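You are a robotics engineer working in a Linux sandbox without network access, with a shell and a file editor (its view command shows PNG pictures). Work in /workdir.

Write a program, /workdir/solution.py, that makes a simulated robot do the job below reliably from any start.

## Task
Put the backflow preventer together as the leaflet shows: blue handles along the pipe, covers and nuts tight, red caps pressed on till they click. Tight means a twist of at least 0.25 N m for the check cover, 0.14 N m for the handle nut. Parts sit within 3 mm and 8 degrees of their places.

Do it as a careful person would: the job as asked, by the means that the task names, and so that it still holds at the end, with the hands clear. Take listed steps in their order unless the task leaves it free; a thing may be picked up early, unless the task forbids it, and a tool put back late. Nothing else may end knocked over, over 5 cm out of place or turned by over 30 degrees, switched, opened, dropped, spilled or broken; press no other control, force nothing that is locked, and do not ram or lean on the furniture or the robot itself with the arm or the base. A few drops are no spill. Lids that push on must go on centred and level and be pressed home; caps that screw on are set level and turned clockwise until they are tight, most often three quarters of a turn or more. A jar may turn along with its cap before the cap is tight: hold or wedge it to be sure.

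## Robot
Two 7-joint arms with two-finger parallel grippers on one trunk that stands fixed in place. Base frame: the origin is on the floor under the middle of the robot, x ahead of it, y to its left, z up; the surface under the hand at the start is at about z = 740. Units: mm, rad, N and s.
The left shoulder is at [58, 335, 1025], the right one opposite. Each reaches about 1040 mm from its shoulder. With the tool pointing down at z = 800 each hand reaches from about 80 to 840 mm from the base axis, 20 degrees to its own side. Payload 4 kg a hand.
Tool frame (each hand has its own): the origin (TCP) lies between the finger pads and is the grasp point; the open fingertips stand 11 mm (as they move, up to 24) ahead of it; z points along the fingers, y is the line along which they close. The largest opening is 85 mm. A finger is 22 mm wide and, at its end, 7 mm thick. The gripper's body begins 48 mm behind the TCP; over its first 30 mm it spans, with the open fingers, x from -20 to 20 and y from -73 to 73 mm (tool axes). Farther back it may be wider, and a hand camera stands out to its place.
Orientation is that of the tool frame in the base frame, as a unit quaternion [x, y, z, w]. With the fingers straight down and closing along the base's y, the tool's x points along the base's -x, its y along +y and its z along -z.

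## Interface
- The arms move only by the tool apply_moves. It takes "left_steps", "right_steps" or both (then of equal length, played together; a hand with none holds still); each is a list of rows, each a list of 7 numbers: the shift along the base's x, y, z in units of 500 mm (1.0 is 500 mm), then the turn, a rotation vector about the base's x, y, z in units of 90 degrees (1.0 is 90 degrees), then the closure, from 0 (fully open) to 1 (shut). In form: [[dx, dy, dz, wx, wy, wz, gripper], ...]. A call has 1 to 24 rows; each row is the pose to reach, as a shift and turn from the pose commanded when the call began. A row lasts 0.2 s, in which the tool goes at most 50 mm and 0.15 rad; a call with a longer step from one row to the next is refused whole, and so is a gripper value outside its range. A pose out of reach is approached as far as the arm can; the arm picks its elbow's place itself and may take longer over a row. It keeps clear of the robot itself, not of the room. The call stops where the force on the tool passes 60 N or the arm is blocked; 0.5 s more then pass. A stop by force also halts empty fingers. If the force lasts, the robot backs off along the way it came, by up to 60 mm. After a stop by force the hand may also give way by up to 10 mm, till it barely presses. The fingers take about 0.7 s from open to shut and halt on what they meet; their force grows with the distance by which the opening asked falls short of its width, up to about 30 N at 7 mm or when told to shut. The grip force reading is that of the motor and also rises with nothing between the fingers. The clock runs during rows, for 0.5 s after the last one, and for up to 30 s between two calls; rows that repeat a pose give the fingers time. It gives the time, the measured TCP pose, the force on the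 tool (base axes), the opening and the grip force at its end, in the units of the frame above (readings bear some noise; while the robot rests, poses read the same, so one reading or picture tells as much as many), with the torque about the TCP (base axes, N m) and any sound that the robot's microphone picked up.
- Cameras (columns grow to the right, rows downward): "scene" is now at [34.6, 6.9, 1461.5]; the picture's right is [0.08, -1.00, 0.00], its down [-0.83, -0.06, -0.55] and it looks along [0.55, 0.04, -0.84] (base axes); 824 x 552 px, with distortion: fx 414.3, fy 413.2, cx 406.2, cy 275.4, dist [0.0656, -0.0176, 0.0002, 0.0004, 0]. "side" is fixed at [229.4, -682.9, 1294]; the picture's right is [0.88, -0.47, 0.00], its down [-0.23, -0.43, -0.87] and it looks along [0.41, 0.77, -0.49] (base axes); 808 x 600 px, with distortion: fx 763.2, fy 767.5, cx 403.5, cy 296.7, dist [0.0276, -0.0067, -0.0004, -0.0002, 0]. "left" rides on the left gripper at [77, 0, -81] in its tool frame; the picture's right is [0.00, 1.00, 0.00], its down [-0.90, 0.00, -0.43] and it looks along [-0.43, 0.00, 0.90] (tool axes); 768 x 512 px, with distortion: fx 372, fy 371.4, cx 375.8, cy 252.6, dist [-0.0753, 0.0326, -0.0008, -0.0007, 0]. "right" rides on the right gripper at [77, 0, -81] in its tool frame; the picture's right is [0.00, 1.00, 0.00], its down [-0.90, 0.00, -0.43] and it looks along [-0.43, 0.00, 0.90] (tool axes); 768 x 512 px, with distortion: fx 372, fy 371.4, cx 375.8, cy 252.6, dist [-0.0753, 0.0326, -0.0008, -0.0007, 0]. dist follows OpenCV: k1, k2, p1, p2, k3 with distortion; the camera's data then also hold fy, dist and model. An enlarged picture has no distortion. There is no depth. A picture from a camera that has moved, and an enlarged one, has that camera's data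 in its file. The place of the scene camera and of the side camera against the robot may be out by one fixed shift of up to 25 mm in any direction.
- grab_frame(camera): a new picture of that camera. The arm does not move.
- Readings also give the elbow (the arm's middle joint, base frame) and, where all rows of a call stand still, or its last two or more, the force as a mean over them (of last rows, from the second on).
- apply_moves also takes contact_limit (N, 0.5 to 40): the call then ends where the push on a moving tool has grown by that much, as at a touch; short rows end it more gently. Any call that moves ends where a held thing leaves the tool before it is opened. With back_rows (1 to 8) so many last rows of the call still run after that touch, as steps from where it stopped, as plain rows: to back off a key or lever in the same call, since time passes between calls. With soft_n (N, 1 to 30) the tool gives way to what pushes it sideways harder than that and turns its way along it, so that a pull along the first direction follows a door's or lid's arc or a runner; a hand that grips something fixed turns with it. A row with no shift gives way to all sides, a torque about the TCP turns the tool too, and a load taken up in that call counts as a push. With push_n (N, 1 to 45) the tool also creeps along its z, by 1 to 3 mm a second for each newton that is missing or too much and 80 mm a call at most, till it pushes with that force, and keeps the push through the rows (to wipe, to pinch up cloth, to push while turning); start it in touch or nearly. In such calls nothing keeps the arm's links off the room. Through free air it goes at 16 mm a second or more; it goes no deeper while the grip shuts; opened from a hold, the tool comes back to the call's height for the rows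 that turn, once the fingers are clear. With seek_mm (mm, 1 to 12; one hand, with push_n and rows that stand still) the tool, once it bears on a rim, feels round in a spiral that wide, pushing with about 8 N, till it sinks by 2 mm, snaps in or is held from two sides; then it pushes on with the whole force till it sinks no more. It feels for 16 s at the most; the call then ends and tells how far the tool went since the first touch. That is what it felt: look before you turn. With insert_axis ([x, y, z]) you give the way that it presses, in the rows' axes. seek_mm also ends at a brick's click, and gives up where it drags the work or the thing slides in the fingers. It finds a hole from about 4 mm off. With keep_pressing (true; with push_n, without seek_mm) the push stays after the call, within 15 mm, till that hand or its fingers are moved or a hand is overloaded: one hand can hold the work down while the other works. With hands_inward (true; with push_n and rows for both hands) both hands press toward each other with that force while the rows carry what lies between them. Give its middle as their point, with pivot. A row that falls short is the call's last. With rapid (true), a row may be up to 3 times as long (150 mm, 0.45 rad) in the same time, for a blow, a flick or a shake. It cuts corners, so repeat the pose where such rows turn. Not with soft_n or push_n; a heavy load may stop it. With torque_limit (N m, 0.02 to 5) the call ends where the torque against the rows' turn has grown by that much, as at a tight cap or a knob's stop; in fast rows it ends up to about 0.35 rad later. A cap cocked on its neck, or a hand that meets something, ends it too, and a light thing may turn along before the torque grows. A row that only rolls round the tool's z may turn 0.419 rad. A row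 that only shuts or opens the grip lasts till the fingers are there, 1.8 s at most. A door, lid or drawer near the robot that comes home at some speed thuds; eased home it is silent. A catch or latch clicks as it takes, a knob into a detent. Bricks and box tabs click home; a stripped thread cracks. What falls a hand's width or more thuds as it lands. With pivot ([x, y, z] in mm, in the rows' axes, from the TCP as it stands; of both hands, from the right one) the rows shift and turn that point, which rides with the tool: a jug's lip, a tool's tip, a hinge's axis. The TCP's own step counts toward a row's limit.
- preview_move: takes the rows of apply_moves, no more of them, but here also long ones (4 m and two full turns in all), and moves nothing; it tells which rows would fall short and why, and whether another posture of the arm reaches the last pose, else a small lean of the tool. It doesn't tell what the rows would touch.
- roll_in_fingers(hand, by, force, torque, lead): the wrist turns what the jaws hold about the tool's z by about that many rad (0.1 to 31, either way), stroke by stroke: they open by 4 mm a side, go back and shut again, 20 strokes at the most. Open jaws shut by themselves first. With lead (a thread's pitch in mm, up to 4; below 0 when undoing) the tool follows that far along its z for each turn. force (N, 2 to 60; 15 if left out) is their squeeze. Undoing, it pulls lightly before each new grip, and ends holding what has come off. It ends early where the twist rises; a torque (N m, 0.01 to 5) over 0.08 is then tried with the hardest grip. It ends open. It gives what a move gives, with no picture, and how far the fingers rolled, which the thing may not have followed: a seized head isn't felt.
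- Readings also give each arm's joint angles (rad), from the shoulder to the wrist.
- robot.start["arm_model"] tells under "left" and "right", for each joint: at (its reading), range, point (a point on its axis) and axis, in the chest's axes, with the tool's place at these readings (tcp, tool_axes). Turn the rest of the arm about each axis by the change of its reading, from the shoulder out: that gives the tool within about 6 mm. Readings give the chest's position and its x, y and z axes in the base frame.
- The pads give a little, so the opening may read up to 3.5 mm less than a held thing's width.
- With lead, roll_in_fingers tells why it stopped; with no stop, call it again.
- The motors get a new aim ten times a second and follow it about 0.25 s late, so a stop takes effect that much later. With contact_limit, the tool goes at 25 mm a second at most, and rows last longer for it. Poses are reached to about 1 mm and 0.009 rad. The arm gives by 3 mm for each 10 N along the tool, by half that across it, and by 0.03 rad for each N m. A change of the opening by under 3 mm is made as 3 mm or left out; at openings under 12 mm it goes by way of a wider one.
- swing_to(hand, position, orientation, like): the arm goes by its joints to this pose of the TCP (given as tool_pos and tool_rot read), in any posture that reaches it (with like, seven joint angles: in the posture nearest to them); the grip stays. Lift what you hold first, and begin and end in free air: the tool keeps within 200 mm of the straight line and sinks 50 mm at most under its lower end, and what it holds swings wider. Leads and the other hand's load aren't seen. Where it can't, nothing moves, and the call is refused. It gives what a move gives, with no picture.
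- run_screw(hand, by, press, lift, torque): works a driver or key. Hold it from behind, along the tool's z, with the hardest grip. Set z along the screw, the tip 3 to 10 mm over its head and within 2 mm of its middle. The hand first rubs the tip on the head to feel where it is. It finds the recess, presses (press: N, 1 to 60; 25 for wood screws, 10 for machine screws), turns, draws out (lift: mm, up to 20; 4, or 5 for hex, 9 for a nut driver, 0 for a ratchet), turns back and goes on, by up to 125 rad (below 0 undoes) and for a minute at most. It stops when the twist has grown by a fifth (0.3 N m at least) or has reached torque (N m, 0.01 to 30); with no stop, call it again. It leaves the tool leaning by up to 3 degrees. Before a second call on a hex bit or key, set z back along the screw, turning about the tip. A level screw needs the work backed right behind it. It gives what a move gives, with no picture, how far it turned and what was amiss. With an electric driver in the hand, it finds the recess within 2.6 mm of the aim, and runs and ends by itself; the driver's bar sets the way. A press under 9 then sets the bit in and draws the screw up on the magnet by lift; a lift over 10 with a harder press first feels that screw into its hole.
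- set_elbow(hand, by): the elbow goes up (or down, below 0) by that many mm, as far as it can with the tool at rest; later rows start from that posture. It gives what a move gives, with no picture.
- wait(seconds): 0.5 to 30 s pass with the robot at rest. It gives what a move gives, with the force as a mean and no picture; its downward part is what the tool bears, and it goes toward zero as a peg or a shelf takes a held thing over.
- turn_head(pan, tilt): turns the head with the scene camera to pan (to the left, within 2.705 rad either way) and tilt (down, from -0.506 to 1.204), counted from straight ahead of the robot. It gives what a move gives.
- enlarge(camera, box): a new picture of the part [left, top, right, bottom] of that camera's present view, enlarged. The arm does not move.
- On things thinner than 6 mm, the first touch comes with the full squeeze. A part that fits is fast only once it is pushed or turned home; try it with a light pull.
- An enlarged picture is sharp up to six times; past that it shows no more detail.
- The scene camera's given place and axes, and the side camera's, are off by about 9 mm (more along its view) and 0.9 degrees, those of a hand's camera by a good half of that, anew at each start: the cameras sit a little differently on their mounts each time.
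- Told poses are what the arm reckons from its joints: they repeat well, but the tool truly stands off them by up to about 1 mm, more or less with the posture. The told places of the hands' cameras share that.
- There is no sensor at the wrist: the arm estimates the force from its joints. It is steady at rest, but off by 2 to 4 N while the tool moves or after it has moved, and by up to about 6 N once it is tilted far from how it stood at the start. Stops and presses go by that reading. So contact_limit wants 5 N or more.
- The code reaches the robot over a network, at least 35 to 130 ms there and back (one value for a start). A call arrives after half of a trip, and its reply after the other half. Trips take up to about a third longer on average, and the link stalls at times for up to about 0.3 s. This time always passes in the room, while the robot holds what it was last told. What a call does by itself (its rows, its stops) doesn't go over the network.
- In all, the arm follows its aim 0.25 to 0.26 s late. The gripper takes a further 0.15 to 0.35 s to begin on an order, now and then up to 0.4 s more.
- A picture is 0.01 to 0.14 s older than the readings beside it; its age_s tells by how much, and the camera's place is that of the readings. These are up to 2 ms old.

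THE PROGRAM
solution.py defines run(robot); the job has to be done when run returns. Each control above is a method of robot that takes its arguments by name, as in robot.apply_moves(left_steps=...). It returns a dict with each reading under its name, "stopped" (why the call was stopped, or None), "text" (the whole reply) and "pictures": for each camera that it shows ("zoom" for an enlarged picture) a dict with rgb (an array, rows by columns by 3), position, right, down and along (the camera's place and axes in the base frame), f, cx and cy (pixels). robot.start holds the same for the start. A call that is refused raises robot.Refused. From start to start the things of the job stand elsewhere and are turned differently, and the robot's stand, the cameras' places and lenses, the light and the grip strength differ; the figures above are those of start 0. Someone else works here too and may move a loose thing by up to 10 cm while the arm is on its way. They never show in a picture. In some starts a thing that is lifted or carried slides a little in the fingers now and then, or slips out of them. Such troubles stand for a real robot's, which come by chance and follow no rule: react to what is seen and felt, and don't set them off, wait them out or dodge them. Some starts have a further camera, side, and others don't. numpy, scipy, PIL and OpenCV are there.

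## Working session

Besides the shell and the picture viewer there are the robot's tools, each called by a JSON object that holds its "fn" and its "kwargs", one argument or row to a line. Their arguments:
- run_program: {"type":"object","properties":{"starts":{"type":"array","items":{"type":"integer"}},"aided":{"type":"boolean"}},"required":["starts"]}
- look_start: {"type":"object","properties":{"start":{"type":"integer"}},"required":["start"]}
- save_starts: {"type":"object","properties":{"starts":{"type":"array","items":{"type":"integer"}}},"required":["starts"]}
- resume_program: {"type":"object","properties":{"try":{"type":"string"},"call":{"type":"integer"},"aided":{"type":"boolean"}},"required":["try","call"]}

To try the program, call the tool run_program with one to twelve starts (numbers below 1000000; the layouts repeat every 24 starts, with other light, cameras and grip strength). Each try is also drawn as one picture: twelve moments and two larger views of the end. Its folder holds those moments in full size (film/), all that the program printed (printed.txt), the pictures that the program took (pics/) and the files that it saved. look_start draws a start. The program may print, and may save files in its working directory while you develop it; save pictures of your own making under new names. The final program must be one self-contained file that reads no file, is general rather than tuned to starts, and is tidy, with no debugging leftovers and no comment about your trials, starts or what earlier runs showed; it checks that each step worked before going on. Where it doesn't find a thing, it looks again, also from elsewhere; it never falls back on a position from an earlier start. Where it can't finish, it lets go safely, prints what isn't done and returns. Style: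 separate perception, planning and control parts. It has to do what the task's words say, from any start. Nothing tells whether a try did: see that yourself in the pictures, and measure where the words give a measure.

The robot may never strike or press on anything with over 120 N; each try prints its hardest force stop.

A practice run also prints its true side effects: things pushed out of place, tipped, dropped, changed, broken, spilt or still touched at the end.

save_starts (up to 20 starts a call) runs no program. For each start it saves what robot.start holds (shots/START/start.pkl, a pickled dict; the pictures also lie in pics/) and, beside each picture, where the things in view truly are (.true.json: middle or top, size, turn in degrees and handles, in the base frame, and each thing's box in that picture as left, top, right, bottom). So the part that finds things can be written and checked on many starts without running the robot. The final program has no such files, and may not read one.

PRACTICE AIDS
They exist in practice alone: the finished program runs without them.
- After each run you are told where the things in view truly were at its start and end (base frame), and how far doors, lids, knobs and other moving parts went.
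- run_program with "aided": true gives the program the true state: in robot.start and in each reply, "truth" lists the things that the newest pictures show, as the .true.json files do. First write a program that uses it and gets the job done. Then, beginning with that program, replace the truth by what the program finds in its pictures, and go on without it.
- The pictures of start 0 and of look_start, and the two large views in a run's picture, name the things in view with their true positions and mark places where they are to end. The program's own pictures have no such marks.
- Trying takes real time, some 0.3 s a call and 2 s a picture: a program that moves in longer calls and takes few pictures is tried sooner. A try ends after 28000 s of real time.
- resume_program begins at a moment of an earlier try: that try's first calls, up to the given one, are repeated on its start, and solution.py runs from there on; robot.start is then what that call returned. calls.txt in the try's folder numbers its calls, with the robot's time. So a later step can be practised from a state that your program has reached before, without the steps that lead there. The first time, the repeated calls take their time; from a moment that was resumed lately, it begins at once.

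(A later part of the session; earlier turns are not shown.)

```bash
cd /workdir && cat src/40_arm.py src/42_plan.py
```

```text
# ======================================================================================
# Planning: what an arm can reach, and by which way
# ======================================================================================

DOWN = np.diag([-1.0, 1.0, -1.0])


def tool_rot(yaw, lean=(0, 0, 0)):
    """The tool turned by yaw from its resting orientation, then leant by a horizontal rotation vector."""
    return turn(lean) @ turn(yaw * UP) @ DOWN


def yaw_and_lean(rot):
    lean = rotvec_of(swing(-UP, rot[:, 2])) if rot[2, 2] > -1 + 1e-10 else np.zeros(3)
    return heading((turn(-lean) @ rot @ DOWN)[:, 0]), lean


def between(start, goal, step, turn_step, laps=0):
    """Poses along the straight line from start to goal, which turn the short way round and so many laps more."""
    (yaw0, lean0), (yaw1, lean1) = yaw_and_lean(start[:3, :3]), yaw_and_lean(goal[:3, :3])
    shift, by = goal[:3, 3] - start[:3, 3], wrap(yaw1 - yaw0) + 2 * np.pi * laps
    count = int(np.ceil(max(length(shift) / step, np.hypot(by, length(lean1 - lean0)) / turn_step, 1)))
    return [pose(start[:3, 3] + shift * t, tool_rot(yaw0 + by * t, lean0 + (lean1 - lean0) * t))
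            for t in np.arange(1, count + 1) / count]


class Reach:
    """A shoulder-elbow-wrist model of one arm, with the elbow up."""

    def __init__(self, model, chest):
        point = np.array(model["point"])
        self.shoulder = point[1] + chest
        self.upper, self.fore = length(point[3] - point[1]), length(point[5] - point[3])
        self.hand = length(model["tcp"] - point[5])
        self.roll_sign = -np.sign(np.dot(model["axis"][6], np.array(model["tool_axes"])[2]))
        self.bend_limit = model["range"][5][1]
        self.missed = []

    def wrist(self, tool):
        return tool[:3, 3] - self.hand * tool[:3, 2]

    def azimuth(self, point):
        return heading(point - self.shoulder)

    def elbow(self, tool):
        line = self.wrist(tool) - self.shoulder
        span, along = length(line), unit(line)
        near = min((span ** 2 + self.upper ** 2 - self.fore ** 2) / (2 * span), self.upper)
        return self.shoulder + near * along + np.sqrt(self.upper ** 2 - near ** 2) * unit(UP - along[2] * along)

    def ring(self, tool):
        """The wrist's level distance from the shoulder, and the least and most that it may be at that height."""
        line = self.wrist(tool) - self.shoulder
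        least = max(280 ** 2 - line[2] ** 2, self.fore ** 2 - (self.upper - line[2]) ** 2, 150 ** 2) ** 0.5
        return length(line[:2]), least, max((self.upper + self.fore - 12) ** 2 - line[2] ** 2, 0) ** 0.5

    def spare(self, tool):
        """How far, in mm, the pose is from being out of reach; below zero if it is."""
        out, least, most = self.ring(tool)
        bend = angle_between(self.wrist(tool) - self.elbow(tool), tool[:3, 2])
        return min(most - out, out - least, (self.bend_limit - 0.08 - bend) * 200)

    def strain(self, *tools):
        """A cost for working in these poses. It grows near the arm's limits, the sooner the more the tool leans,
        with a wrist bent backward, and near poses that the arm has failed to reach."""
        spare = min(self.spare(tool) for tool in tools)
        twist = abs(self.twist(tools[0])) if spare > 0 else np.inf
        if twist > 2.9:
            return np.inf
        return (0.3 * max(25 - spare, 0) + 0.5 * twist + 14 * max(twist - 2.4 + 1.2 * (1 + tools[0][2, 2]), 0)
                + 40 * max(-0.1 - np.dot(*self.hinge(tools[0])), 0)
                + sum(40 for other in self.missed if apart(other, tools[0]) < 80))

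    def pulled_in(self, tool):
        """The nearest pose at this height that the arm reaches with ease."""
        out, least, most = self.ring(tool)
        return shifted(tool, (np.clip(out, least + 20, most - 6) - out) * level(self.azimuth(self.wrist(tool))))

    def hinge(self, tool):
        """The wrist's axis of bending, as long as the sine of the bend; and that axis with the hand hanging down."""
        return (np.cross(tool[:3, 2], unit(self.wrist(tool) - self.elbow(tool))),
                np.cross(level(self.azimuth(self.wrist(tool))), UP))

    def twist(self, tool):
        """The last joint's angle: zero with the camera on the far side, growing with yaw."""
        hinge, across = self.hinge(tool)
        hinge = hinge * np.sign(hinge @ across) + 0.1 * across
        return -float(np.arctan2(hinge @ tool[:3, 0], hinge @ tool[:3, 1]))

    def laps(self, start, goal, twist):
        """The whole turns to add to the short way from start to goal, for the last joint to stay in its range."""
        twist += wrap(self.twist(start) - twist)
        twist += (wrap(yaw_and_lean(goal[:3, :3])[0] - yaw_and_lean(start[:3, :3])[0])
                  - wrap(self.azimuth(self.wrist(goal)) - self.azimuth(self.wrist(start))))
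        return round((self.twist(goal) - twist) / (2 * np.pi))


# ======================================================================================
# Planning: routes, viewpoints, grips, and where to set a part down
# ======================================================================================

def box_points(low, high, step):
    """Points on the faces of a box."""
    points = np.array(list(itertools.product(*(np.linspace(a, b, int(np.ceil((b - a) / step)) + 1)
                                               for a, b in zip(low, high)))))
    return points[((points == low) | (points == high)).any(1)]


@lru_cache(None)
def finger_points(opening):
    gap, tip = opening / 2, fingertip(opening)
    finger = np.vstack([box_points((-11, gap, tip - 14), (11, gap + 7.5, tip), 4),
                        box_points((-11, gap, tip - 44), (11, gap + 15, tip - 14), 8),
                        box_points((-18, gap, -48), (18, min(gap + 38, 73), tip - 44), 12)])
    return np.vstack([finger, finger * (1, -1, 1)])


HAND_POINTS = np.vstack([box_points(low, high, 16) for low, high in (
    ((-20, -73, -78), (20, 73, -48)), ((-40, -45, -160), (45, 45, -78)), ((45, -22, -120), (105, 22, -68)),
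    ((-45, -47, -190), (78, 47, -158)), ((-45, -45, -340), (45, 45, -190)))])


class Terrain:
    """A map of heights, which tells how far points stay above it."""

    def __init__(self, heights, solids=()):
        self.heights = heights.copy()
        for shape, where in solids:
            stamp(self.heights, shape, where)
        self.widened = lru_cache(None)(lambda by: cv2.dilate(self.heights, disc(by)))

    def gap(self, where, points, aside=0):
        points = apply(where, points)
        return float((points[:, 2] - self.widened(aside)[cells(points)]).min())


class Scene:
    """What is known of the table: the ground, the body, the parts on it, and the loose ones."""

    def __init__(self):
        self.ground, self.body = None, None
        self.fitted = {}            # (kind, place): the part's pose in the body's frame
        self.loose, self.dismissed, self.pegs = [], [], []

    def assembly(self, without=None):
        return [(BODY, self.body)] + [(key[0].shape, self.body @ where)
                                      for key, where in self.fitted.items() if key != without]

    def terrain(self, without=None):
        if self.ground is None:
            return Terrain(np.full(MAP_SHAPE, TALL - 30, np.float32))
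        pegs = [peg for peg in self.pegs
                if not (without and on_peg(without) and length(peg[1][:3, 3] - without.middle) < 8)]
        loose = [part.solid for part in self.loose if part is not without]
        return Terrain(self.ground.heights, self.assembly() + pegs + loose)

    def free_places(self, kind):
        return [place for place in kind.places if (kind, place) not in self.fitted]

    def parts(self, kind):
        return [part for part in self.loose if part.kind is kind]


def route(reach, terrain, points, start, goal, twist):
    """Poses from start to goal, like a string pulled taut over what these points of the tool would touch."""
    way = [start, *map(reach.pulled_in, between(start, goal, 17, 0.06, reach.laps(start, goal, twist))[:-1]), goal]
    for _ in range(2):
        heights = np.array([min(p[2, 3] + max(25 - terrain.gap(p, points, 12), 0), TALL + 70) for p in way])
        for _ in range(len(way) ** 2):
            heights[1:-1] = np.maximum(heights[1:-1], (heights[:-2] + heights[2:]) / 2)
        way = [reach.pulled_in(shifted(p, (z - p[2, 3]) * UP)) if z > p[2, 3] + 1 else p for p, z in zip(way, heights)]
    way = way[:-1:2] + way[-1:]
    return way[way[0] is start:] + ([] if way[-1] is goal else [way[-1], goal])


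def viewpoint(target, azimuth, elevation, distance):
    """The tool's pose from which the camera sees the target a little above the middle of its picture."""
    rot = turn(azimuth * UP) @ turn((np.pi / 2 - CAMERA_PITCH - elevation) * Y) @ DOWN
    return pose(target - rot @ apply(CAMERA_MOUNT, distance * unit(np.array([0, -0.1, 1]))), rot)


def viewpoints(reach, terrain, target, count, twist, used=()):
    """So many poses to look at the target from, unlike each other and unlike the views used so far."""
    options = []
    for azimuth, elevation, distance in itertools.product(range(0, 360, 20), (40, 52, 64.5, 77), (190, 250, 320)):
        tool = viewpoint(target, np.radians(azimuth), np.radians(elevation), distance)
        strain = reach.strain(tool)
        if strain < np.inf and terrain.gap(tool, np.vstack([HAND_POINTS, finger_points(60)]), 12) > 20:
            sight = apply(tool, CAMERA_MOUNT[:3, 3]) - target
            hidden = terrain.gap(pose(target), np.outer(np.linspace(0.2, 1, 25), sight)) < 0
            options.append((strain / 6 + distance / 80 + ((elevation - 60) / 25) ** 2 + 3 * hidden
                            + 0.15 * abs(reach.twist(tool) - twist), unit(sight), tool))
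    sights, chosen = [unit(view.eye - target) for view in used], []
    for _ in range(count if options else 0):
        _, sight, tool = min(options, key=lambda option: option[0] + sum(
            4 * np.exp(-(angle_between(option[1], other) / 0.5) ** 2) for other in sights))
        sights.append(sight)
        chosen.append(tool)
    chosen.sort(key=reach.twist)
    return chosen[::-1] if chosen and 2 * twist > reach.twist(chosen[0]) + reach.twist(chosen[-1]) else chosen


def survey_poses(side, round_number):
    """Poses high over one side of the table. Each round looks from other places."""
    shift = np.array([(0, 0), (-25, 70), (20, -60)][round_number % 3])
    rows = (230, 500) if side == "left" else (-30, -310)
    stops = [(420, 5), (560, 20), (720, 28)]
    return [pose((*(shift + (x, y)).clip((410, -400), (720, 520)), 1010), tool_rot(np.pi, -np.radians(lean) * Y))
            for y, order in zip(rows, (1, -1)) for x, lean in stops[::order]]


def parking_pose(side):
    return pose((400, 470 if side == "left" else -450, 1000), tool_rot(np.pi))


# ---- Bringing the body within reach

def reach_margin(reaches, body):
    """How well the body's places can be reached from above: each by some hand, and each pair by one hand each."""
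    spare = {place: [reach.spare(pose(apply(body, (*place, 150)), DOWN)) for reach in reaches]
             for place in COCKS + CHAMBERS + STEMS}
    shared = min(max(min(spare[a][0], spare[b][1]), min(spare[a][1], spare[b][0])) for a, b in (CHAMBERS, STEMS))
    return 3 * min(min(map(max, spare.values())), 25) + min(shared, 25)


def plan_slide(reaches, scene):
    """The shift of the body over bare table that best brings it within reach."""
    footprint = np.zeros(MAP_SHAPE, np.float32)
    stamp(footprint, block((-174, -74, 0), (174, 74, 1)), scene.body)
    room = depth_in(closed(scene.ground.bare | (footprint > 0), 2) > 0)
    rim = apply(scene.body, box_points((-160, -60, 0), (160, 60, 1), 8))
    best = (reach_margin(reaches, scene.body) + 35, np.zeros(3))
    for shift in itertools.product(range(-280, 41, 10), range(-200, 201, 10), [0.0]):
        shift = np.array(shift)
        gaps = room[cells(rim + np.linspace(0, 1, 20)[:, None, None] * shift)].min(1)
        if gaps.min() >= min(gaps[0], 10) - 1:
            score = reach_margin(reaches, shifted(scene.body, shift)) + min(gaps[-1], 30) / 2 - 0.15 * length(shift)
            best = max(best, (score, shift), key=lambda pair: pair[0])
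    return best[1]


def slide_grip(reach, body, shift):
    """The cost and the tool's pose for dragging the body with a finger in each chamber."""
    middle, options = apply(body, (0, 0, 83)), []
    for lean, side in itertools.product((0, 0.1, 0.2), (1, -1)):
        tool = pose(middle, tool_rot(heading(body[:3, 0]) + side * np.pi / 2,
                                     lean * level(reach.azimuth(middle) - np.pi / 2)))
        options.append((reach.strain(tool, tool @ pose(-42 * UP), shifted(tool, shift)) + 80 * lean, tool))
    return min(options, key=lambda option: option[0])


# ---- Taking a part to its place

def assign(reaches, scene, kind, baffled):
    """Which loose part of this kind to take next, with which arm, and to which place. One that blocks a place is first.

    baffled lists the arms that have found no way to take a part, each with where that part was."""
    def effort(part, place, reach):
        at_part = reach.spare(pose(part.middle + 70 * UP, DOWN))
        at_place = reach.spare(pose(apply(scene.body, (*place, kind.entry + 56)), DOWN))
        return (max(20 - at_part, 0) * (0.3 if at_part > -130 else 3) + 0.3 * max(25 - at_place, 0)
                + 60 * (at_place < 0) + 0.01 * length(part.middle - reach.shoulder)
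                + sum(150 for arm, point in baffled if arm is reach and length(point - part.middle) < 15)
                - 1000 * blocks(part, scene.body, place))

    def best_arm(part, place):
        return min((effort(part, place, reach), arm) for arm, reach in enumerate(reaches))

    parts = scene.parts(kind)
    pairs = min((list(zip(parts, places)) for places in itertools.permutations(scene.free_places(kind))),
                key=lambda pairs: sum(best_arm(*pair)[0] for pair in pairs))
    part, place = min(pairs, key=lambda pair: best_arm(*pair))
    return part, best_arm(part, place)[1], place


@dataclass(eq=False)
class Grip:
    """A way to take a part. Grips of one family differ only by a turn about the part's axis."""
    part: Part
    hold: Hold
    tool: np.ndarray                # in the part's frame
    opening: float
    family: tuple
    cost: float

    @property
    def pose(self):
        return self.part.pose @ self.tool

    @property
    def approach(self):
        """The pose from which the fingers come straight down on the part."""
        nearest = apply(inverse(self.tool), self.part.kind.shape.vertices)[:, 2].min()
        ahead = 18 if self.hold is WALL_PINCH else fingertip(self.opening) - nearest + 8
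        return self.pose @ pose(-ahead * UP)


def aspects(part):
    """The part's equivalent poses that are worth planning with; a round one gets a level y axis."""
    both = [part, part.flipped()] if part.kind.two_way else [part]
    for aspect in both:
        if len(both) == 1 or aspect.tilt < np.radians(110):
            spin = 0 if part.kind.spin or aspect.tilt < 0.01 else heading(aspect.pose[2, :3])
            yield Part(part.kind, aspect.pose @ pose(rot=turn(spin * UP)), part.match)


def on_peg(part):
    return part.kind in (GASKET, NUT) and BOARD + 4 < part.foot < BOARD + 20 and np.sin(part.tilt) < 0.1


def pad_grips(part):
    """Grips with the part between the pads."""
    for hold in part.kind.holds:
        tip = fingertip(hold.width)
        pad = np.array(list(itertools.product((-11, 11), [0], (tip, tip - 38))))
        for line, pitch in itertools.product(hold.lines, range(-180, 180, 10)):
            rot = tool_rot(np.radians(line - 90)) @ turn(np.radians(pitch) * Y)
            if (part.pose[:3, :3] @ rot)[2, 2] < -np.cos(np.radians(47)):
                for (rank, height), depth in itertools.product(enumerate(hold.heights), (7, 5, 3.5, 2)):
                    tool = pose(height * UP + (depth - tip) * rot[:, 2], rot)
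                    if apply(tool, pad)[:, 2].min() > hold.floor:
                        yield Grip(part, hold, tool, hold.width + 10, (id(hold), pitch, height, depth),
                                   3 * rank + 0.8 * (7 - depth) + 0.02 * abs(pitch))


def wall_grips(part):
    """Grips that pinch a ring's wall from within and without. Over a peg, the hand has to lean outward."""
    for roll, way in itertools.product(np.radians([36] if on_peg(part) else [0, 18]), np.radians(range(0, 360, 15))):
        out = level(way)
        rot = tool_rot(way + np.pi / 2, roll * np.cross(UP, out))
        tip = 13.7 * out + 0.9 * UP + WALL_PINCH.width / 2 * (out * np.cos(roll) - UP * np.sin(roll))
        for side in (0, np.pi):
            yield Grip(part, WALL_PINCH, pose(tip - fingertip(WALL_PINCH.width) * rot[:, 2], rot @ turn(side * UP)),
                       15, (roll, side), -20.0)


def grips_on(part, tried):
    """All grips on the part. After two failures to pinch a ring's wall, one try goes to its outside."""
    failures = sum(length(old[:3, 3] - part.middle) < 45 for old in tried)
    for aspect in aspects(part):
        if part.kind is GASKET and aspect.tilt < 0.8 and failures % 3 < 2:
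            yield from wall_grips(aspect)
        yield from pad_grips(aspect)


def rated(reach, terrain, grips, tried=()):
    """Those of the grips that the arm can take, the best first. Those like one that has failed count for less."""
    possible = []
    for grip in grips:
        tool, fingers = grip.pose, finger_points(grip.opening)
        gap = min(terrain.gap(tool, fingers), terrain.gap(tool, finger_points(grip.hold.width)))
        if gap > -5 and terrain.gap(tool, HAND_POINTS, 6) > 4:
            grip.cost += (reach.strain(tool, grip.approach, shifted(tool, 25 * UP))
                          + 20 * angle_between(tool[:3, 2], -UP) ** 2
                          + 15 * max((-2 if grip.hold is WALL_PINCH else 1.15) - gap, 0)
                          + sum(3 * (terrain.gap(tool, fingers, aside) < min(gap, 0) - 2) for aside in (4, 10))
                          + sum(20 * (abs(old[:3, 1] @ tool[:3, 1]) > 0.9 and old[:3, 2] @ tool[:3, 2] > 0.95)
                                for old in tried if length(old[:3, 3] - tool[:3, 3]) < 40))
            possible.append(grip)
    return sorted((grip for grip in possible if grip.cost < np.inf), key=lambda grip: grip.cost)


@dataclass
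class Setting:
    """Where a held part is to be brought, and how far above that it has to be let go."""
    cost: float = np.inf
    target: np.ndarray = None
    drop: float = 0.0
    place: tuple = None             # the place on the body, or None for a spot on the table


def best_setting(reach, terrain, hold, held, targets, slack, rises):
    """The best of these poses to bring a part to, that is held at this pose in the tool's frame."""
    best, grip = Setting(), inverse(held)
    fingers = np.vstack([finger_points(hold.width), finger_points(hold.width + 8)])
    if hold is WALL_PINCH and angle_between(held[:3, 2], -UP) > 0.4:
        fingers = fingers[np.hypot(*apply(grip, fingers)[:, :2].T) > 21]
    for target in targets:
        tool = target @ grip
        drop = max(0.8 - terrain.gap(tool, fingers), 4 - terrain.gap(tool, HAND_POINTS, 6), 0)
        if drop <= slack + 0.3:
            cost = (reach.strain(tool, *(shifted(tool, by * UP) for by in rises)) + 1.2 * drop
                    + 20 * angle_between(tool[:3, 2], -UP) ** 2)
            if cost < best.cost:
                best = Setting(cost, target, drop)
    return best


def fitting(reach, terrain, body, kind, place, hold, held):
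    """How to fit a held part to its place."""
    if angle_between(held[:3, 2], -UP) > hold.pitch:
        return Setting()
    spins = (0, 180) if kind is HANDLE else range(0, 360, 15)
    targets = [body @ pose((*place, kind.rest), turn(np.radians(spin) * UP)) for spin in spins]
    setting = best_setting(reach, terrain, hold, held, targets, kind.slack, [kind.entry + 6 - kind.rest])
    setting.place = place
    return setting


def free_spots(reaches, arm, scene, terrain, near):
    """The best spots of bare table for this arm to set a part down on, other than where it is, each with its cost."""
    room, spots = depth_in((closed(scene.ground.bare, 2) > 0) & (terrain.heights <= TABLE)), []
    for row, column in np.argwhere(room[::20, ::20] > 35) * 20:
        point = cell_points(row, column, TABLE)
        spare = [reach.spare(pose(point + 90 * UP, DOWN)) for reach in reaches]
        if length(point - near) > 30 and reaches[arm].spare(pose(point + 50 * UP, DOWN)) > 0:
            spots.append((0.2 * max(30 - min(spare), 0) + max(30 - max(spare), 0)
                          + 0.2 * max(80 - room[row, column], 0) + 0.01 * length(point - near), point))
    return sorted(spots, key=lambda spot: spot[0])[:12]


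def laying_down(reach, terrain, spots, kind, hold, held, tilt, slack=4):
    """How to set a held part on the table with this tilt, so that it can be taken anew."""
    best, line = Setting(), unit(held[1, :3] * (1, 1, 0))
    for rot in [turn(side * tilt * line) for side in ((1, -1) if tilt else (1,))]:
        if (rot @ held[:3, :3].T)[2, 2] > -np.cos(np.radians(76)):
            continue
        lift = -(kind.shape.vertices @ rot[2]).min()
        for cost, point in spots:
            if cost < best.cost:
                targets = [pose(point + lift * UP, turn(np.radians(yaw) * UP) @ rot) for yaw in range(0, 360, 30)]
                setting = best_setting(reach, terrain, hold, held, targets, slack, [25])
                setting.cost += cost
                best = min(best, setting, key=lambda option: option.cost)
    return best


def plan_transfer(reaches, arm, scene, part, place, tried):
    """The best grip on a part and what to do with it: fit it if may be, else stand it or lay it on the table."""
    reach, terrain = reaches[arm], scene.terrain(without=part)
    grips = rated(reach, terrain, grips_on(part, tried), tried)
    spots = lru_cache(None)(lambda: free_spots(reaches, arm, scene, terrain, part.middle))
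    ways = [(0, lambda grip: fitting(reach, terrain, scene.body, part.kind, place, grip.hold, inverse(grip.tool)))]
    for extra, tilt in ((50, 0), (120, np.pi / 2)):
        ways.append((extra, lambda grip, tilt=tilt: laying_down(reach, terrain, spots(), part.kind, grip.hold,
                                                                inverse(grip.tool), tilt)))
    best = (np.inf, None, None)
    for extra, way in ways:
        settings = {}
        for grip in itertools.takewhile(lambda grip: grip.cost + extra < best[0], grips):
            if grip.family not in settings:
                settings[grip.family] = way(grip)
            if grip.cost + extra + settings[grip.family].cost < best[0]:
                best = (grip.cost + extra + settings[grip.family].cost, grip, way)
    return best[1], best[2] and best[2](best[1])
```

```bash
cd /workdir && cat src/60_hand.py src/62_look.py
```

```text
# ======================================================================================
# Control: one hand
# ======================================================================================

class Setback(Exception):
    """A step did not go as planned; it may be tried again."""


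class Missing(Setback):
    """A thing is not where it was thought to be."""


class Unreachable(Setback):
    """The arm has run into its limits."""


def setback_for(stop):
    """The setback that goes with the robot's reason for stopping."""
    return (Unreachable if "out of reach" in stop else Missing if "held thing left" in stop else Setback)(stop)


class Link:
    """The robot's controls, with its latest readings and the sounds that it has heard."""

    def __init__(self, robot):
        self.robot, self.readings, self.sounds = robot, robot.start, []

    def call(self, control, **arguments):
        try:
            reply = getattr(self.robot, control)(**arguments)
        except self.robot.Refused as refusal:
            raise Setback(f"{control} was refused: {refusal}") from refusal
        if "left_tool_pos" in reply:
            self.readings = reply
        self.sounds += [line for line in reply["text"].splitlines() if line.startswith("heard")]
        trace(self, control, arguments, reply)  #DEV
        return reply


class Hand:
    """Moves one arm and its gripper, and keeps track of the pose last commanded and of what it holds."""

    def __init__(self, link, side):
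        self.link, self.side = link, side
        start = link.robot.start
        self.reach = Reach(start["arm_model"][side], np.array(start["chest position"]))
        self.posture = self.reading("joint angles")
        self.aim, self.asked = self.pose, min(self.opening, 85.0)
        self.mount, self.lens = CAMERA_MOUNT, start["pictures"][side]
        self.tint = table_tint(self.lens["rgb"])
        self.load, self.hold = None, None       # the part held, with its pose in the tool's frame, and how
        self.taken = None                       # that part as it was taken, or as it last slid to

    def reading(self, name):
        return np.array(self.link.readings[f"{self.side}_{name}"], float)

    @property
    def pose(self):
        return pose(self.reading("tool_pos"), Rotation.from_quat(self.reading("tool_rot")).as_matrix())

    @property
    def opening(self):
        return float(self.reading("opening"))

    @property
    def twist(self):
        return self.reach.roll_sign * self.reading("joint angles")[6]

    @property
    def tangled(self):
        """Whether the forearm has rolled over or the wrist bends far backward, which leaves little room to move."""
        roll, bend = self.reading("joint angles")[4:6]
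        return abs(roll) > 1.8 or bend < -0.9

    @property
    def pinching(self):
        """Whether something keeps the fingers from closing as far as they were asked to."""
        return self.opening > self.asked + 1.0

    @property
    def points(self):
        """Points on the hand and its load, in the tool's frame."""
        load = [apply(self.load.pose, self.load.kind.shape.vertices)] if self.load else []
        return np.vstack([HAND_POINTS, finger_points(round(self.opening)), finger_points(round(self.asked)), *load])

    def play(self, poses, **options):
        """Runs through the poses, with a pause after a long turn or a deep lean. Tells why it stopped, if it did."""
        def far(p):
            return (length(rotvec_of(p[:3, :3] @ self.aim[:3, :3].T)) > 2.67
                    or (p[2, 2] > -0.79 and angle_between(p[:3, 2], self.aim[:3, 2]) > 0.35))

        while poses:
            rows = [np.r_[(p[:3, 3] - self.aim[:3, 3]) / 500,
                          rotvec_of(p[:3, :3] @ self.aim[:3, :3].T) / (np.pi / 2), 1 - self.asked / 85]
                    for p in poses[:24]]
            count = next((k + 1 for k, p in enumerate(poses[:24]) if far(p)), len(rows))
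            reply = self.link.call("apply_moves", **options,
                                   **{f"{self.side}_steps": [row.tolist() for row in rows[:count]]})
            why = reply["stopped"] or ("a pose was out of reach" if "out of reach" in reply["text"] else None)
            if why and "held thing left" in why and self.pinching:
                self.aim = self.pose
                count = 1 + int(np.argmin([apart(p, self.aim) for p in poses[:count]]))
                poses = self.line(*poses[count:count + 1]) + poses[count + 1:]
            elif why or "push_n" in options:
                self.aim = self.pose
                return why
            else:
                self.aim, poses = poses[count - 1], poses[count:]
                if length(rows[count - 1][3:6]) > 0.1:
                    self.raise_elbow()
        return None

    def raise_elbow(self):
        """As the tool turns, the arm may swing its elbow out and down toward the table. This brings it back up."""
        sag = self.reach.elbow(self.pose)[2] - self.reading("elbow")[2]
        if sag > 100:
            self.link.call("set_elbow", hand=self.side, by=float(sag - 30))

    def line(self, *goals, step=42.0):
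        """The rows' poses for going through the goals in straight lines."""
        return [p for start, goal in zip((self.aim, *goals), goals) for p in between(start, goal, step, 0.13)]

    def move(self, *goals, step=42.0):
        """Moves through the goals and comes to rest at the last."""
        why = self.play(self.line(*goals, step=step) + [goals[-1]] * 2)
        if not why and length(self.pose[:3, 3] - self.aim[:3, 3]) > 1.2:
            self.aim = self.pose
            why = self.play(self.line(goals[-1], step=10) + [goals[-1]] * 2)
        if why:
            raise setback_for(why)
        self.aim = nudged(self.aim, 0.3 * np.r_[self.pose[:3, 3] - self.aim[:3, 3],
                                                rotvec_of(self.pose[:3, :3] @ self.aim[:3, :3].T)])

    def adjust(self, goal):
        """A short move that brings the measured pose, not the commanded one, to the goal."""
        self.move(goal @ inverse(self.pose) @ self.aim, step=8)

    def feel(self, by, limit=6.0, step=2.0):
        """Moves by this shift till something is touched. Gives the distance left."""
        count, goal = int(np.clip(np.ceil(length(by) / step), 1, 22)), self.pose[:3, 3] + by
        why = self.play([shifted(self.aim, by * min(k / count, 1)) for k in range(1, count + 2)], contact_limit=limit)
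        if why and "out of reach" in why:
            raise Unreachable(why)
        return max(float((goal - self.pose[:3, 3]) @ unit(by)), 0.0) if why else 0.0

    def push(self, force, **options):
        """Presses straight down for a moment."""
        self.play([self.aim] * 6, push_n=force, insert_axis=[0, 0, -1], **options)

    def grip(self, opening):
        self.asked = float(np.clip(opening, 0, 85))
        self.play([self.aim] * 2)

    def use(self, control, **arguments):
        """Calls one of the robot's own routines for this hand, and gives its report."""
        reply = self.link.call(control, hand=self.side, **arguments)
        self.aim = self.pose
        return reply["text"]

    def picture(self, box=None):
        """A view through the hand's camera: the whole of it, or this box of pixels enlarged."""
        if box is None:
            picture = self.link.call("grab_frame", camera=self.side)["pictures"][self.side]
        else:
            picture = self.link.call("enlarge", camera=self.side, box=[int(v) for v in box])["pictures"]["zoom"]
        keep(self, picture, box)  #DEV
        return View(picture, self.pose, self.mount, self.tint, self.opening)

    def close_up(self, point, span):
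        """An enlarged view, span mm high, round this point."""
        local = apply(inverse(self.pose @ self.mount), point)
        size = np.array(np.shape(self.lens["rgb"])[1::-1])
        half = size / size[1] * np.clip(round(span * self.lens["f"] / local[2] / 4) * 2, size[1] // 12, size[1] // 2)
        middle = np.clip(np.round(local[:2] / local[2] * self.lens["f"] + (self.lens["cx"], self.lens["cy"])),
                         half, size - half)
        return self.picture([*(middle - half), *(middle + half)])


# ======================================================================================
# Control: getting about and looking
# ======================================================================================

class Lookout:
    """Moves the hands over the table, one at a time, and keeps the scene up to date from their cameras."""

    def __init__(self, robot):
        self.link, self.scene, self.surveys = Link(robot), Scene(), 0
        self.hands = [Hand(self.link, side) for side in ("left", "right")]
        self.reaches = [hand.reach for hand in self.hands]

    @property
    def calibrated(self):
        return all(hand.mount is not CAMERA_MOUNT for hand in self.hands)

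    def go(self, hand, goal):
        """Moves the hand over all that is in its way; if the arm gets tangled, once more from its first posture."""
        def follow_route():
            hand.move(*route(hand.reach, self.scene.terrain(), hand.points, hand.aim, goal, hand.twist))

        with contextlib.suppress(Unreachable):
            follow_route()
            if not hand.tangled:
                return
        with contextlib.suppress(Setback):
            self.unwind(hand)
        try:
            follow_route()
        except Unreachable:
            hand.reach.missed.append(goal)
            raise

    def park(self, hand):
        rest = parking_pose(hand.side)
        if length(hand.aim[:3, 3] - rest[:3, 3]) > 20:
            self.go(hand, rest)

    def unwind(self, hand):
        """Brings an arm that has run into its limits back to its parking pose and its first posture."""
        rest = parking_pose(hand.side)
        hand.play(hand.line(shifted(hand.aim, max(960 - hand.aim[2, 3], 0) * UP)))
        hand.use("swing_to", position=rest[:3, 3].tolist(), like=[*hand.posture[:6], 0.0],
                 orientation=Rotation.from_matrix(rest[:3, :3]).as_quat().tolist())

    def travel(self, hand, goal):
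        self.park(self.hands[hand is self.hands[0]])
        self.go(hand, goal)

    def survey(self):
        """Looks over the whole table, finds the body and maps the ground. Gives the views."""
        TAG[0] = "survey"  #DEV
        scene, views = self.scene, []
        for hand in self.hands:
            if not hand.load:
                hand.asked = 0.0
            for stop in survey_poses(hand.side, self.surveys):
                self.travel(hand, stop)
                views.append(hand.picture())
        self.surveys += 1
        shape = sum((kind.shape.at(where[:3, 3], where[:3, :3]) for (kind, _), where in scene.fitted.items()), BODY)
        fit = find_body(Survey(views), shape, None if self.calibrated else MOUNT_DOUBT)
        say("survey body", fit.pose[:3, 3], np.degrees(heading(fit.pose[:3, 0])), fit.match)  #DEV
        if fit.match < 0.4:
            raise Missing("the body was not found")
        scene.body = fit.pose
        scene.ground = map_ground(Survey(views, scene.assembly()), scene.body)
        return views

    def take_stock(self, lost=None):
        """Finds the parts that are still to be fitted. Those of the lost kind are sought on the plate too."""
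        scene, views = self.scene, self.survey()
        wanted = {kind: len(scene.free_places(kind)) for kind in LEAFLET}
        scene.loose = find_parts(Survey(views, scene.assembly()), scene.ground, wanted, scene.dismissed,
                                 strays(lost, views, scene.assembly()) if lost else [])
        say("stock", *["%s%s t%.0f r%.2f;" % (p.kind.name, p.middle.round(), np.degrees(p.tilt), p.rating) for p in scene.loose])  #DEV
        note(ground=(scene.ground.heights.astype(np.int16), scene.ground.bare), body=scene.body, loose=[(p.kind.name, p.pose) for p in scene.loose])  #DEV

    def look_round(self, hand, target, count, span, used=(), wide=False):
        """Close-ups of a point from so many sides, each after a wide view if that is asked for."""
        views = []
        for stop in viewpoints(hand.reach, self.scene.terrain(), target, count, hand.twist, used):
            self.travel(hand, stop)
            if wide:
                views.append(hand.picture())
            views.append(hand.close_up(target, span))
        if not views:
            raise Setback("there is no place to look from")
        return views

    def calibrate(self, hand, count):
        """Learns how the hand's camera sits on its mount, by looking at the body from all round."""
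        TAG[0] = "calibrate"  #DEV
        scene = self.scene
        views = self.look_round(hand, apply(scene.body, (0, 0, 60)), count, 130, wide=True)
        fit, mount = fit_mount(views, scene.body, scene.assembly()[1:])
        say("calibrate", hand.side, fit.pose[:3, 3], np.degrees(rotvec_of(fit.pose[:3, :3])), "match %.2f" % fit.match, (inverse(CAMERA_MOUNT) @ mount)[:3, 3], np.degrees(rotvec_of((inverse(CAMERA_MOUNT) @ mount)[:3, :3])))  #DEV
        if fit.match < 0.35:
            raise Missing("the body is not where it was")
        scene.body, hand.mount = fit.pose, mount

    def inspect(self, hand, kind, near, hiders):
        """The part that close-ups show near a point, and those close-ups."""
        views = []
        for count in (2, 1):
            views += self.look_round(hand, near, count, 2 * kind.radius + 50, views)
            part = find_near(kind, views, near, hiders)
            say("inspect", kind.name, part.middle, "moved", part.middle - near, "foot %.1f tilt %.1f match %.2f out %.2f" % (part.foot, np.degrees(part.tilt), part.match, standing_out(part, views)))  #DEV
            note(what="inspect", kind=kind.name, pose=part.pose, views=len(views))  #DEV
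            if part.match > 0.5 and part.tilt < 0.02:
                break
        return part, views

    def check_load(self, hand):
        """Measures how the part sits in the hand, and gives the picture."""
        if not hand.pinching:
            raise Missing(f"the {hand.load.kind.name} is not in the hand")
        view = hand.close_up(apply(hand.pose, hand.load.middle), 90)
        if hand.hold.squeeze < 10:
            steady, slid = (fit_load(hand.taken, hand.hold, view, play) for play in (1, 4))
            say("load", hand.load.kind.name, *["shift %s turn %s match %.2f" % (f.pose[:3, 3] - hand.taken.pose[:3, 3], np.degrees(rotvec_of(f.pose[:3, :3] @ hand.taken.pose[:3, :3].T)).round(1), f.match) for f in (steady, slid)[:1 + (slid.match > steady.match + 0.03)]])  #DEV
            if slid.match > steady.match + 0.06 or length(steady.middle - hand.taken.middle) > 2.5:
                hand.taken = slid if slid.match > 0.3 else hand.taken
                steady = fit_load(hand.taken, hand.hold, view)
            note(what="load", kind=hand.load.kind.name, pose=hand.pose @ steady.pose)  #DEV
            if hand.hold is WALL_PINCH and steady.match < 0.33:
                raise Setback("the gasket has swung round in the fingers")
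            if steady.match > 0.25:
                hand.load = steady
        return view

    def check_body(self, hand, views=()):
        """Measures where the body stands, from a new wide view and any others from the same place."""
        scene = self.scene
        hiders = scene.assembly()[1:] + ([(hand.load.kind.shape, hand.pose @ hand.load.pose)] if hand.load else [])
        fit = refit_body(scene.body, [hand.picture(), *views], hiders)
        say("body", fit.pose[:3, 3] - scene.body[:3, 3], np.degrees(rotvec_of(fit.pose[:3, :3] @ scene.body[:3, :3].T)), "z %.2f match %.2f" % (fit.pose[2, 3], fit.match))  #DEV
        note(what="body", kind="body", pose=fit.pose)  #DEV
        if fit.match < 0.38:
            raise Missing("the body is not where it was")
        scene.body = pose(fit.pose[:3, 3], turn(heading(fit.pose[:3, 0]) * UP))

    def check_place(self, hand, kind, place):
        """The part as it is seen at its place: from where the hand is, and if in doubt from elsewhere too."""
        scene = self.scene
        hiders, where = scene.assembly(without=(kind, place)), scene.body @ pose((*place, kind.home))
        middle = apply(where, kind.middle)
        if length(hand.pose[:3, 3] - middle) < 110:
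            part = fit_at_place(kind, where, [hand.close_up(middle, 2 * kind.radius + 40)], hiders)
            report(part, scene.body, place)  #DEV
            if sits_home(part, scene.body, place) and part.match > 0.45 and kind is not GASKET:
                return part
        found, views = self.inspect(hand, kind, middle + 3 * UP, hiders)
        part = fit_at_place(kind, where, views, hiders)
        report(part, scene.body, place), report(found, scene.body, place)  #DEV
        at_place, elsewhere = (one.match * (0.1 + colour_share(one, views, hiders)) for one in (part, found))
        return found if elsewhere > 1.1 * at_place else part
```

```bash
cd /workdir && cat src/64_handle.py
```

```text
# ======================================================================================
# Control: handling the body and the parts
# ======================================================================================

class Fitter(Lookout):
    """Takes parts and fits them, by sight and by feel."""

    def __init__(self, robot):
        super().__init__(robot)
        self.tried = []             # the tool's poses in grips that have failed

    def slide_body(self, hand, shift):
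        """Drags the body over the table, with a finger in each of its chambers."""
        TAG[0] = "slide"  #DEV
        tool = slide_grip(hand.reach, self.scene.body, shift)[1]
        hand.asked = 72.0
        self.travel(hand, tool @ pose(-42 * UP))
        self.check_body(hand)
        tool = slide_grip(hand.reach, self.scene.body, shift)[1]
        if hand.feel(tool[:3, 3] - hand.pose[:3, 3], 8, 4) > 8:
            raise Setback("the fingers did not enter the chambers")
        hand.grip(0)
        held, way = inverse(hand.pose) @ self.scene.body, unit(shift)
        if hand.opening > 45:
            hand.play(hand.line(shifted(hand.aim, 5 * UP), shifted(hand.aim, 5 * UP + shift + 14 * way), step=2.5))
            hand.play([shifted(hand.aim, -16 * way - 5 * UP)] * 3)
            body = hand.pose @ held
            self.scene.body = pose((*body[:2, 3], TABLE), turn(heading(body[:3, 0]) * UP))
        hand.grip(72)
        hand.move(hand.aim @ pose(-45 * UP))

    def pick(self, hand, part, grip, views):
        """Takes the part, after a last look at it from just above."""
        hand.asked = grip.opening
        self.tried.append(grip.pose)
        self.travel(hand, grip.approach)
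        view = hand.close_up(part.middle, 2 * part.kind.radius + 40)
        here = refit(grip.part, [view], shift=0.7)
        grip.part = refit(grip.part, [*views, view])
        say("last look match %.2f all %.2f" % (here.match, grip.part.match), grip.part.middle - part.middle)  #DEV
        note(what="last", kind=part.kind.name, pose=grip.part.pose)  #DEV
        if here.match < min(0.5 * part.match, 0.3) or apart(grip.pose, self.tried[-1]) > 30:
            raise Setback(f"the {part.kind.name} has moved")
        if grip.hold is WALL_PINCH:
            hand.adjust(shifted(grip.approach, 3 * UP))
            hand.feel(grip.pose[:3, 3] + 3 * UP - hand.pose[:3, 3], step=4)
            hand.feel(-6 * UP, 5, 0.7)
        else:
            hand.adjust(grip.approach)
            if hand.feel(grip.pose[:3, 3] - hand.pose[:3, 3], step=3) > 2.5:
                raise Setback(f"the fingers met something beside the {part.kind.name}")
        hand.grip(grip.hold.width - grip.hold.squeeze)
        if not hand.pinching or hand.opening > grip.hold.width + 3:
            raise Setback(f"the fingers did not close on the {part.kind.name} as planned")
        off = (inverse(hand.pose) @ grip.pose)[:3, 3] * (1, grip.hold is WALL_PINCH, 1)
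        if hand.feel(25 * UP, 15, 3) > 5 and hand.pinching:
            raise Setback(f"the {part.kind.name} is stuck")
        hand.load = hand.taken = Part(part.kind, pose(off) @ inverse(grip.tool))
        hand.hold = grip.hold
        self.scene.loose.remove(part)
        if on_peg(part):
            self.scene.pegs.append((rod(part.kind.radius - 3, -12, 1), pose(part.middle)))
        self.check_load(hand)
        self.tried.pop()

    def lower(self, hand, by):
        """Lowers the load by so much, or till it touches. Gives the distance left."""
        left = hand.feel(-by * UP)
        if not hand.pinching:
            raise Missing(f"the {hand.load.kind.name} has slipped from the hand")
        return left

    def release(self, hand):
        """Opens the fingers and draws back. Gives the part as it was let go."""
        part = Part(hand.load.kind, hand.pose @ hand.load.pose)
        hand.grip(hand.hold.width + 8)
        hand.load = None
        hand.move(hand.aim @ pose(-30 * UP), step=8)
        return part

    def lay_down(self, hand, setting=None):
        """Sets the load on the table; with no plan, on the best spot that there is for it."""
        scene, load = self.scene, hand.load
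        TAG[0] = "lay " + load.kind.name  #DEV
        if setting is None:
            terrain = scene.terrain()
            spots = free_spots(self.reaches, self.hands.index(hand), scene, terrain, hand.pose[:3, 3])
            settings = (laying_down(hand.reach, terrain, spots, load.kind, hand.hold, load.pose, tilt, slack)
                        for slack in (4, 15) for tilt in (0, np.pi / 2))
            setting = next((setting for setting in settings if setting.target is not None), None)
        if setting is None:
            raise Setback(f"there is no spot for the {load.kind.name}")
        self.travel(hand, shifted(setting.target, (setting.drop + 15) * UP) @ inverse(load.pose))
        hand.feel(-15.5 * UP)
        scene.loose.append(self.release(hand))

    def line_up(self, hand, target, height, allowance):
        """Brings the load right over its place at this height; target is its pose there in the body's frame.
        The allowance shifts it along the line of sight, along which the camera measures least well."""
        for _ in range(3):
            self.check_body(hand, [self.check_load(hand)])
            tool = hand.pose
            sight = level(heading(tool[:3, :3] @ (hand.load.middle - hand.mount[:3, 3])))
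            part = shifted(self.scene.body @ target, (height - target[2, 3]) * UP + allowance * sight)
            askew = angle_between(hand.load.pose[:3, 2], -UP)
            if askew > hand.hold.pitch + 0.03:
                raise Setback(f"the {hand.load.kind.name} has turned in the fingers")
            goal = part @ inverse(hand.load.pose)
            if hand.load.kind.tight:
                goal = pose(part[:3, 3] - hand.aim[:3, :3] @ hand.load.pose[:3, 3], hand.aim[:3, :3])
            say("correct", goal[:3, 3] - tool[:3, 3], np.degrees(rotvec_of(goal[:3, :3] @ tool[:3, :3].T)))  #DEV
            hand.adjust(goal)
            if length((goal - tool)[:3, 3]) < 2:
                return

    def insert(self, hand, setting):
        """Carries the load to its place and lowers it as far as it goes by a light push."""
        scene, kind = self.scene, hand.load.kind
        target, hover = inverse(scene.body) @ setting.target, kind.entry + 6

        def over(height):
            return shifted(scene.body @ target, (height - kind.rest) * UP) @ inverse(hand.load.pose)

        def short():
            return (hand.pose @ hand.load.pose)[2, 3] - scene.body[2, 3] - kind.rest - setting.drop

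        self.travel(hand, hand.reach.pulled_in(over(max(hover, 118))))
        self.check_body(hand)
        upright = hand.load.tilt > 2.7 and kind not in (SPRING, GASKET)
        for attempt, allowance in enumerate((0, 0, 0, 0) if upright else (0, 1.3, -1.3, 2.6, -2.6)):
            hand.move(over(hover), step=15)
            self.line_up(hand, target, hover, allowance)
            self.lower(hand, short() + (1.5 if setting.drop == 0 else 0))
            say("lowered short %.2f" % short(), (inverse(scene.body) @ hand.pose @ hand.load.pose)[:2, 3] - setting.place)  #DEV
            if short() > kind.snag and upright:
                if attempt < 2:
                    self.wiggle(hand)
                else:
                    hand.push(9, seek_mm=2.5)
                say("eased short %.2f" % short())  #DEV
            if short() < kind.snag:
                return
        raise Setback(f"the {kind.name} does not go in")

    def wiggle(self, hand):
        """Turns the load to and fro under a light push, so that it slips past an edge or finds its square."""
        pivot = hand.pose[:3, :3] @ hand.load.pose[:3, 3]
        turns = [0.04, 0.08, 0.12, 0.08, 0.04, 0, -0.04, -0.08, -0.12, -0.08, -0.04, 0, 0, 0]
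        hand.play([pose(hand.aim[:3, 3], turn(by * UP) @ hand.aim[:3, :3]) for by in turns],
                  push_n=6, insert_axis=[0, 0, -1], pivot=pivot.tolist())

    def stand_over(self, hand, place, height, opening, lines):
        """Brings the empty hand upright over a place, its fingertips at this height, closing along one of the lines."""
        scene, reach = self.scene, hand.reach
        tools = [scene.body @ pose((*place, height + fingertip(opening)), tool_rot(line - np.pi / 2)) for line in lines]
        tool = min(tools, key=lambda tool: min(reach.strain(tool), 1e3) + 3 * abs(reach.twist(tool) - hand.twist))
        local = inverse(scene.body) @ tool
        hand.asked = opening
        self.travel(hand, tool)
        self.check_body(hand)
        hand.adjust(scene.body @ local)

    def click_cap(self, hand, place):
        """Presses a cap with the closed fingertips, ever harder till it clicks. Tells whether it is on."""
        self.stand_over(hand, place, CAP.rest + 28, 0, np.radians(np.arange(0, 360, 15)))
        touched = hand.feel(-19 * UP, 5) > 0
        for force in (20, 32, 45) if touched else ():
            hand.push(force)
            say("cap top %.2f" % (hand.pose[2, 3] - fingertip(0) - self.scene.body[2, 3]), self.link.sounds)  #DEV
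            if any("snap" in sound or "click" in sound for sound in self.link.sounds):
                break
        self.withdraw(hand)
        return touched

    def withdraw(self, hand):
        """Lifts the empty hand, and opens it for a look at the work."""
        hand.move(shifted(hand.aim, 35 * UP), step=10)
        hand.grip(60)

    def straddle(self, hand, part, place, height):
        """Puts the open fingers on either side of a threaded part whose underside is at this height."""
        hold, body = part.kind.holds[0], self.scene.body
        tips = hold.floor + 1 + max(height - (4 if part.kind is NUT else 0), part.kind.home)
        upright = tool_rot(yaw_and_lean(hand.aim[:3, :3])[0])
        hand.adjust(pose(apply(body, (*place, tips + fingertip(hold.width))), upright))

    def regrip(self, hand, part, place):
        """Brings the open fingers round a threaded part, in line with its flats."""
        kind, local = part.kind, inverse(self.scene.body) @ part.pose
        self.stand_over(hand, place, local[2, 3] + 2 * kind.middle[2] + 8, kind.holds[0].width + 12,
                        heading(local[:3, 0]) + np.radians(FLATS))
        self.straddle(hand, part, place, local[2, 3])

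    def screw_down(self, hand, part, place):
        """Turns the part between the fingers clockwise, following it down. Tells whether it got tight."""
        kind, text = part.kind, ""
        height, hand.load = (inverse(self.scene.body) @ part.pose)[2, 3], None
        while height > kind.home - 6 and "torque asked" not in text and "on nothing" not in text:
            if text:
                self.straddle(hand, part, place, height)
            torque = kind.tight * (1.8 if height > kind.home - 2.5 else 1.4)
            text = hand.use("roll_in_fingers", by=7.5, force=25, torque=torque, lead=kind.lead)
            hand.asked = max(hand.opening, kind.holds[0].width + 8)
            rolled = sum(map(float, re.findall(r"fingers rolled: ([\d.]+)", text)))
            height -= max(rolled, 2) * kind.lead / (2 * np.pi)
            say("rolled %.1f height %.1f tips %.2f" % (rolled, height, hand.pose[2, 3] - fingertip(kind.holds[0].width) - self.scene.body[2, 3]))  #DEV
        self.withdraw(hand)
        return "torque asked" in text

    def unscrew(self, hand, part, place):
        """Backs off a part that has jammed on its thread."""
        kind = part.kind
        depth = max(kind.rest - (inverse(self.scene.body) @ part.pose)[2, 3], 0)
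        self.regrip(hand, part, place)
        hand.use("roll_in_fingers", by=-min(3 + 2 * np.pi * depth / kind.lead, 30), force=40, lead=-kind.lead)
        hand.grip(kind.holds[0].width + 10)
        self.withdraw(hand)

    def shed_ring(self, hand, ring, place):
        """A ring may cling to the finger within it. Then it is pressed on the seat while that finger passes outside.
        ring is the part as it was pinched, in the tool's frame."""
        guess = Part(GASKET, shifted(ring.pose, np.sign(ring.middle[1]) * (hand.opening - 7) / 2 * Y))
        for _ in range(3):
            view = hand.close_up(apply(hand.pose, ring.middle), 90)
            found = fit_load(guess, WALL_PINCH, view)
            seen = Part(GASKET, hand.pose @ found.pose)
            say("cling match %.2f colour %.2f" % (found.match, colour_share(seen, [view], ())))  #DEV
            if found.match * colour_share(seen, [view], ()) < 0.2:
                return
            out = level(heading(apply(hand.pose, fingertip(0) * UP) - seen.middle))
            hand.adjust(shifted(hand.pose, apply(self.scene.body, (*place, 114)) + 10 * out - seen.middle))
            hand.feel(-29 * UP, 8)
            hand.move(hand.aim @ pose(-40 * UP), step=8)

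    def work_gasket(self, hand, place, part):
        """Centres a ring that hangs on its seat between the fingers, and presses it down round the seat.
        A side that hangs beside the chamber is first pushed in and drawn up over the rim."""
        def tips_to(height, opening):
            return (self.scene.body[2, 3] + height + fingertip(opening) - hand.pose[2, 3]) * UP

        ring = Part(GASKET, inverse(self.scene.body) @ part.pose)
        line = heading(ring.middle - (*place, 0) + 20 * ring.pose[:3, 2] * np.sign(ring.pose[2, 2]))
        stages = [(74, 54), (81, 48), (84.5, 45)]
        for way, first in ((line, 0 if ring.foot < 81.5 else 2), (line + np.pi / 2, 2)):
            self.stand_over(hand, place, 102, 72, [way, way + np.pi])
            for height, opening in stages[first:]:
                hand.feel(tips_to(height, opening), 8, 3)
                hand.grip(opening)
                hand.close_up(apply(self.scene.body, (*place, 88)), 85)  #DEV
            hand.grip(52)
            hand.move(shifted(hand.aim, tips_to(101, 38.5)), step=8)
            hand.grip(38.5)
            hand.feel(tips_to(86.5, 38.5), 9)
            say("pressed gasket left %.2f" % tips_to(86.5, 38.5)[2])  #DEV
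            hand.close_up(apply(self.scene.body, (*place, 88)), 85)  #DEV
            self.withdraw(hand)
```

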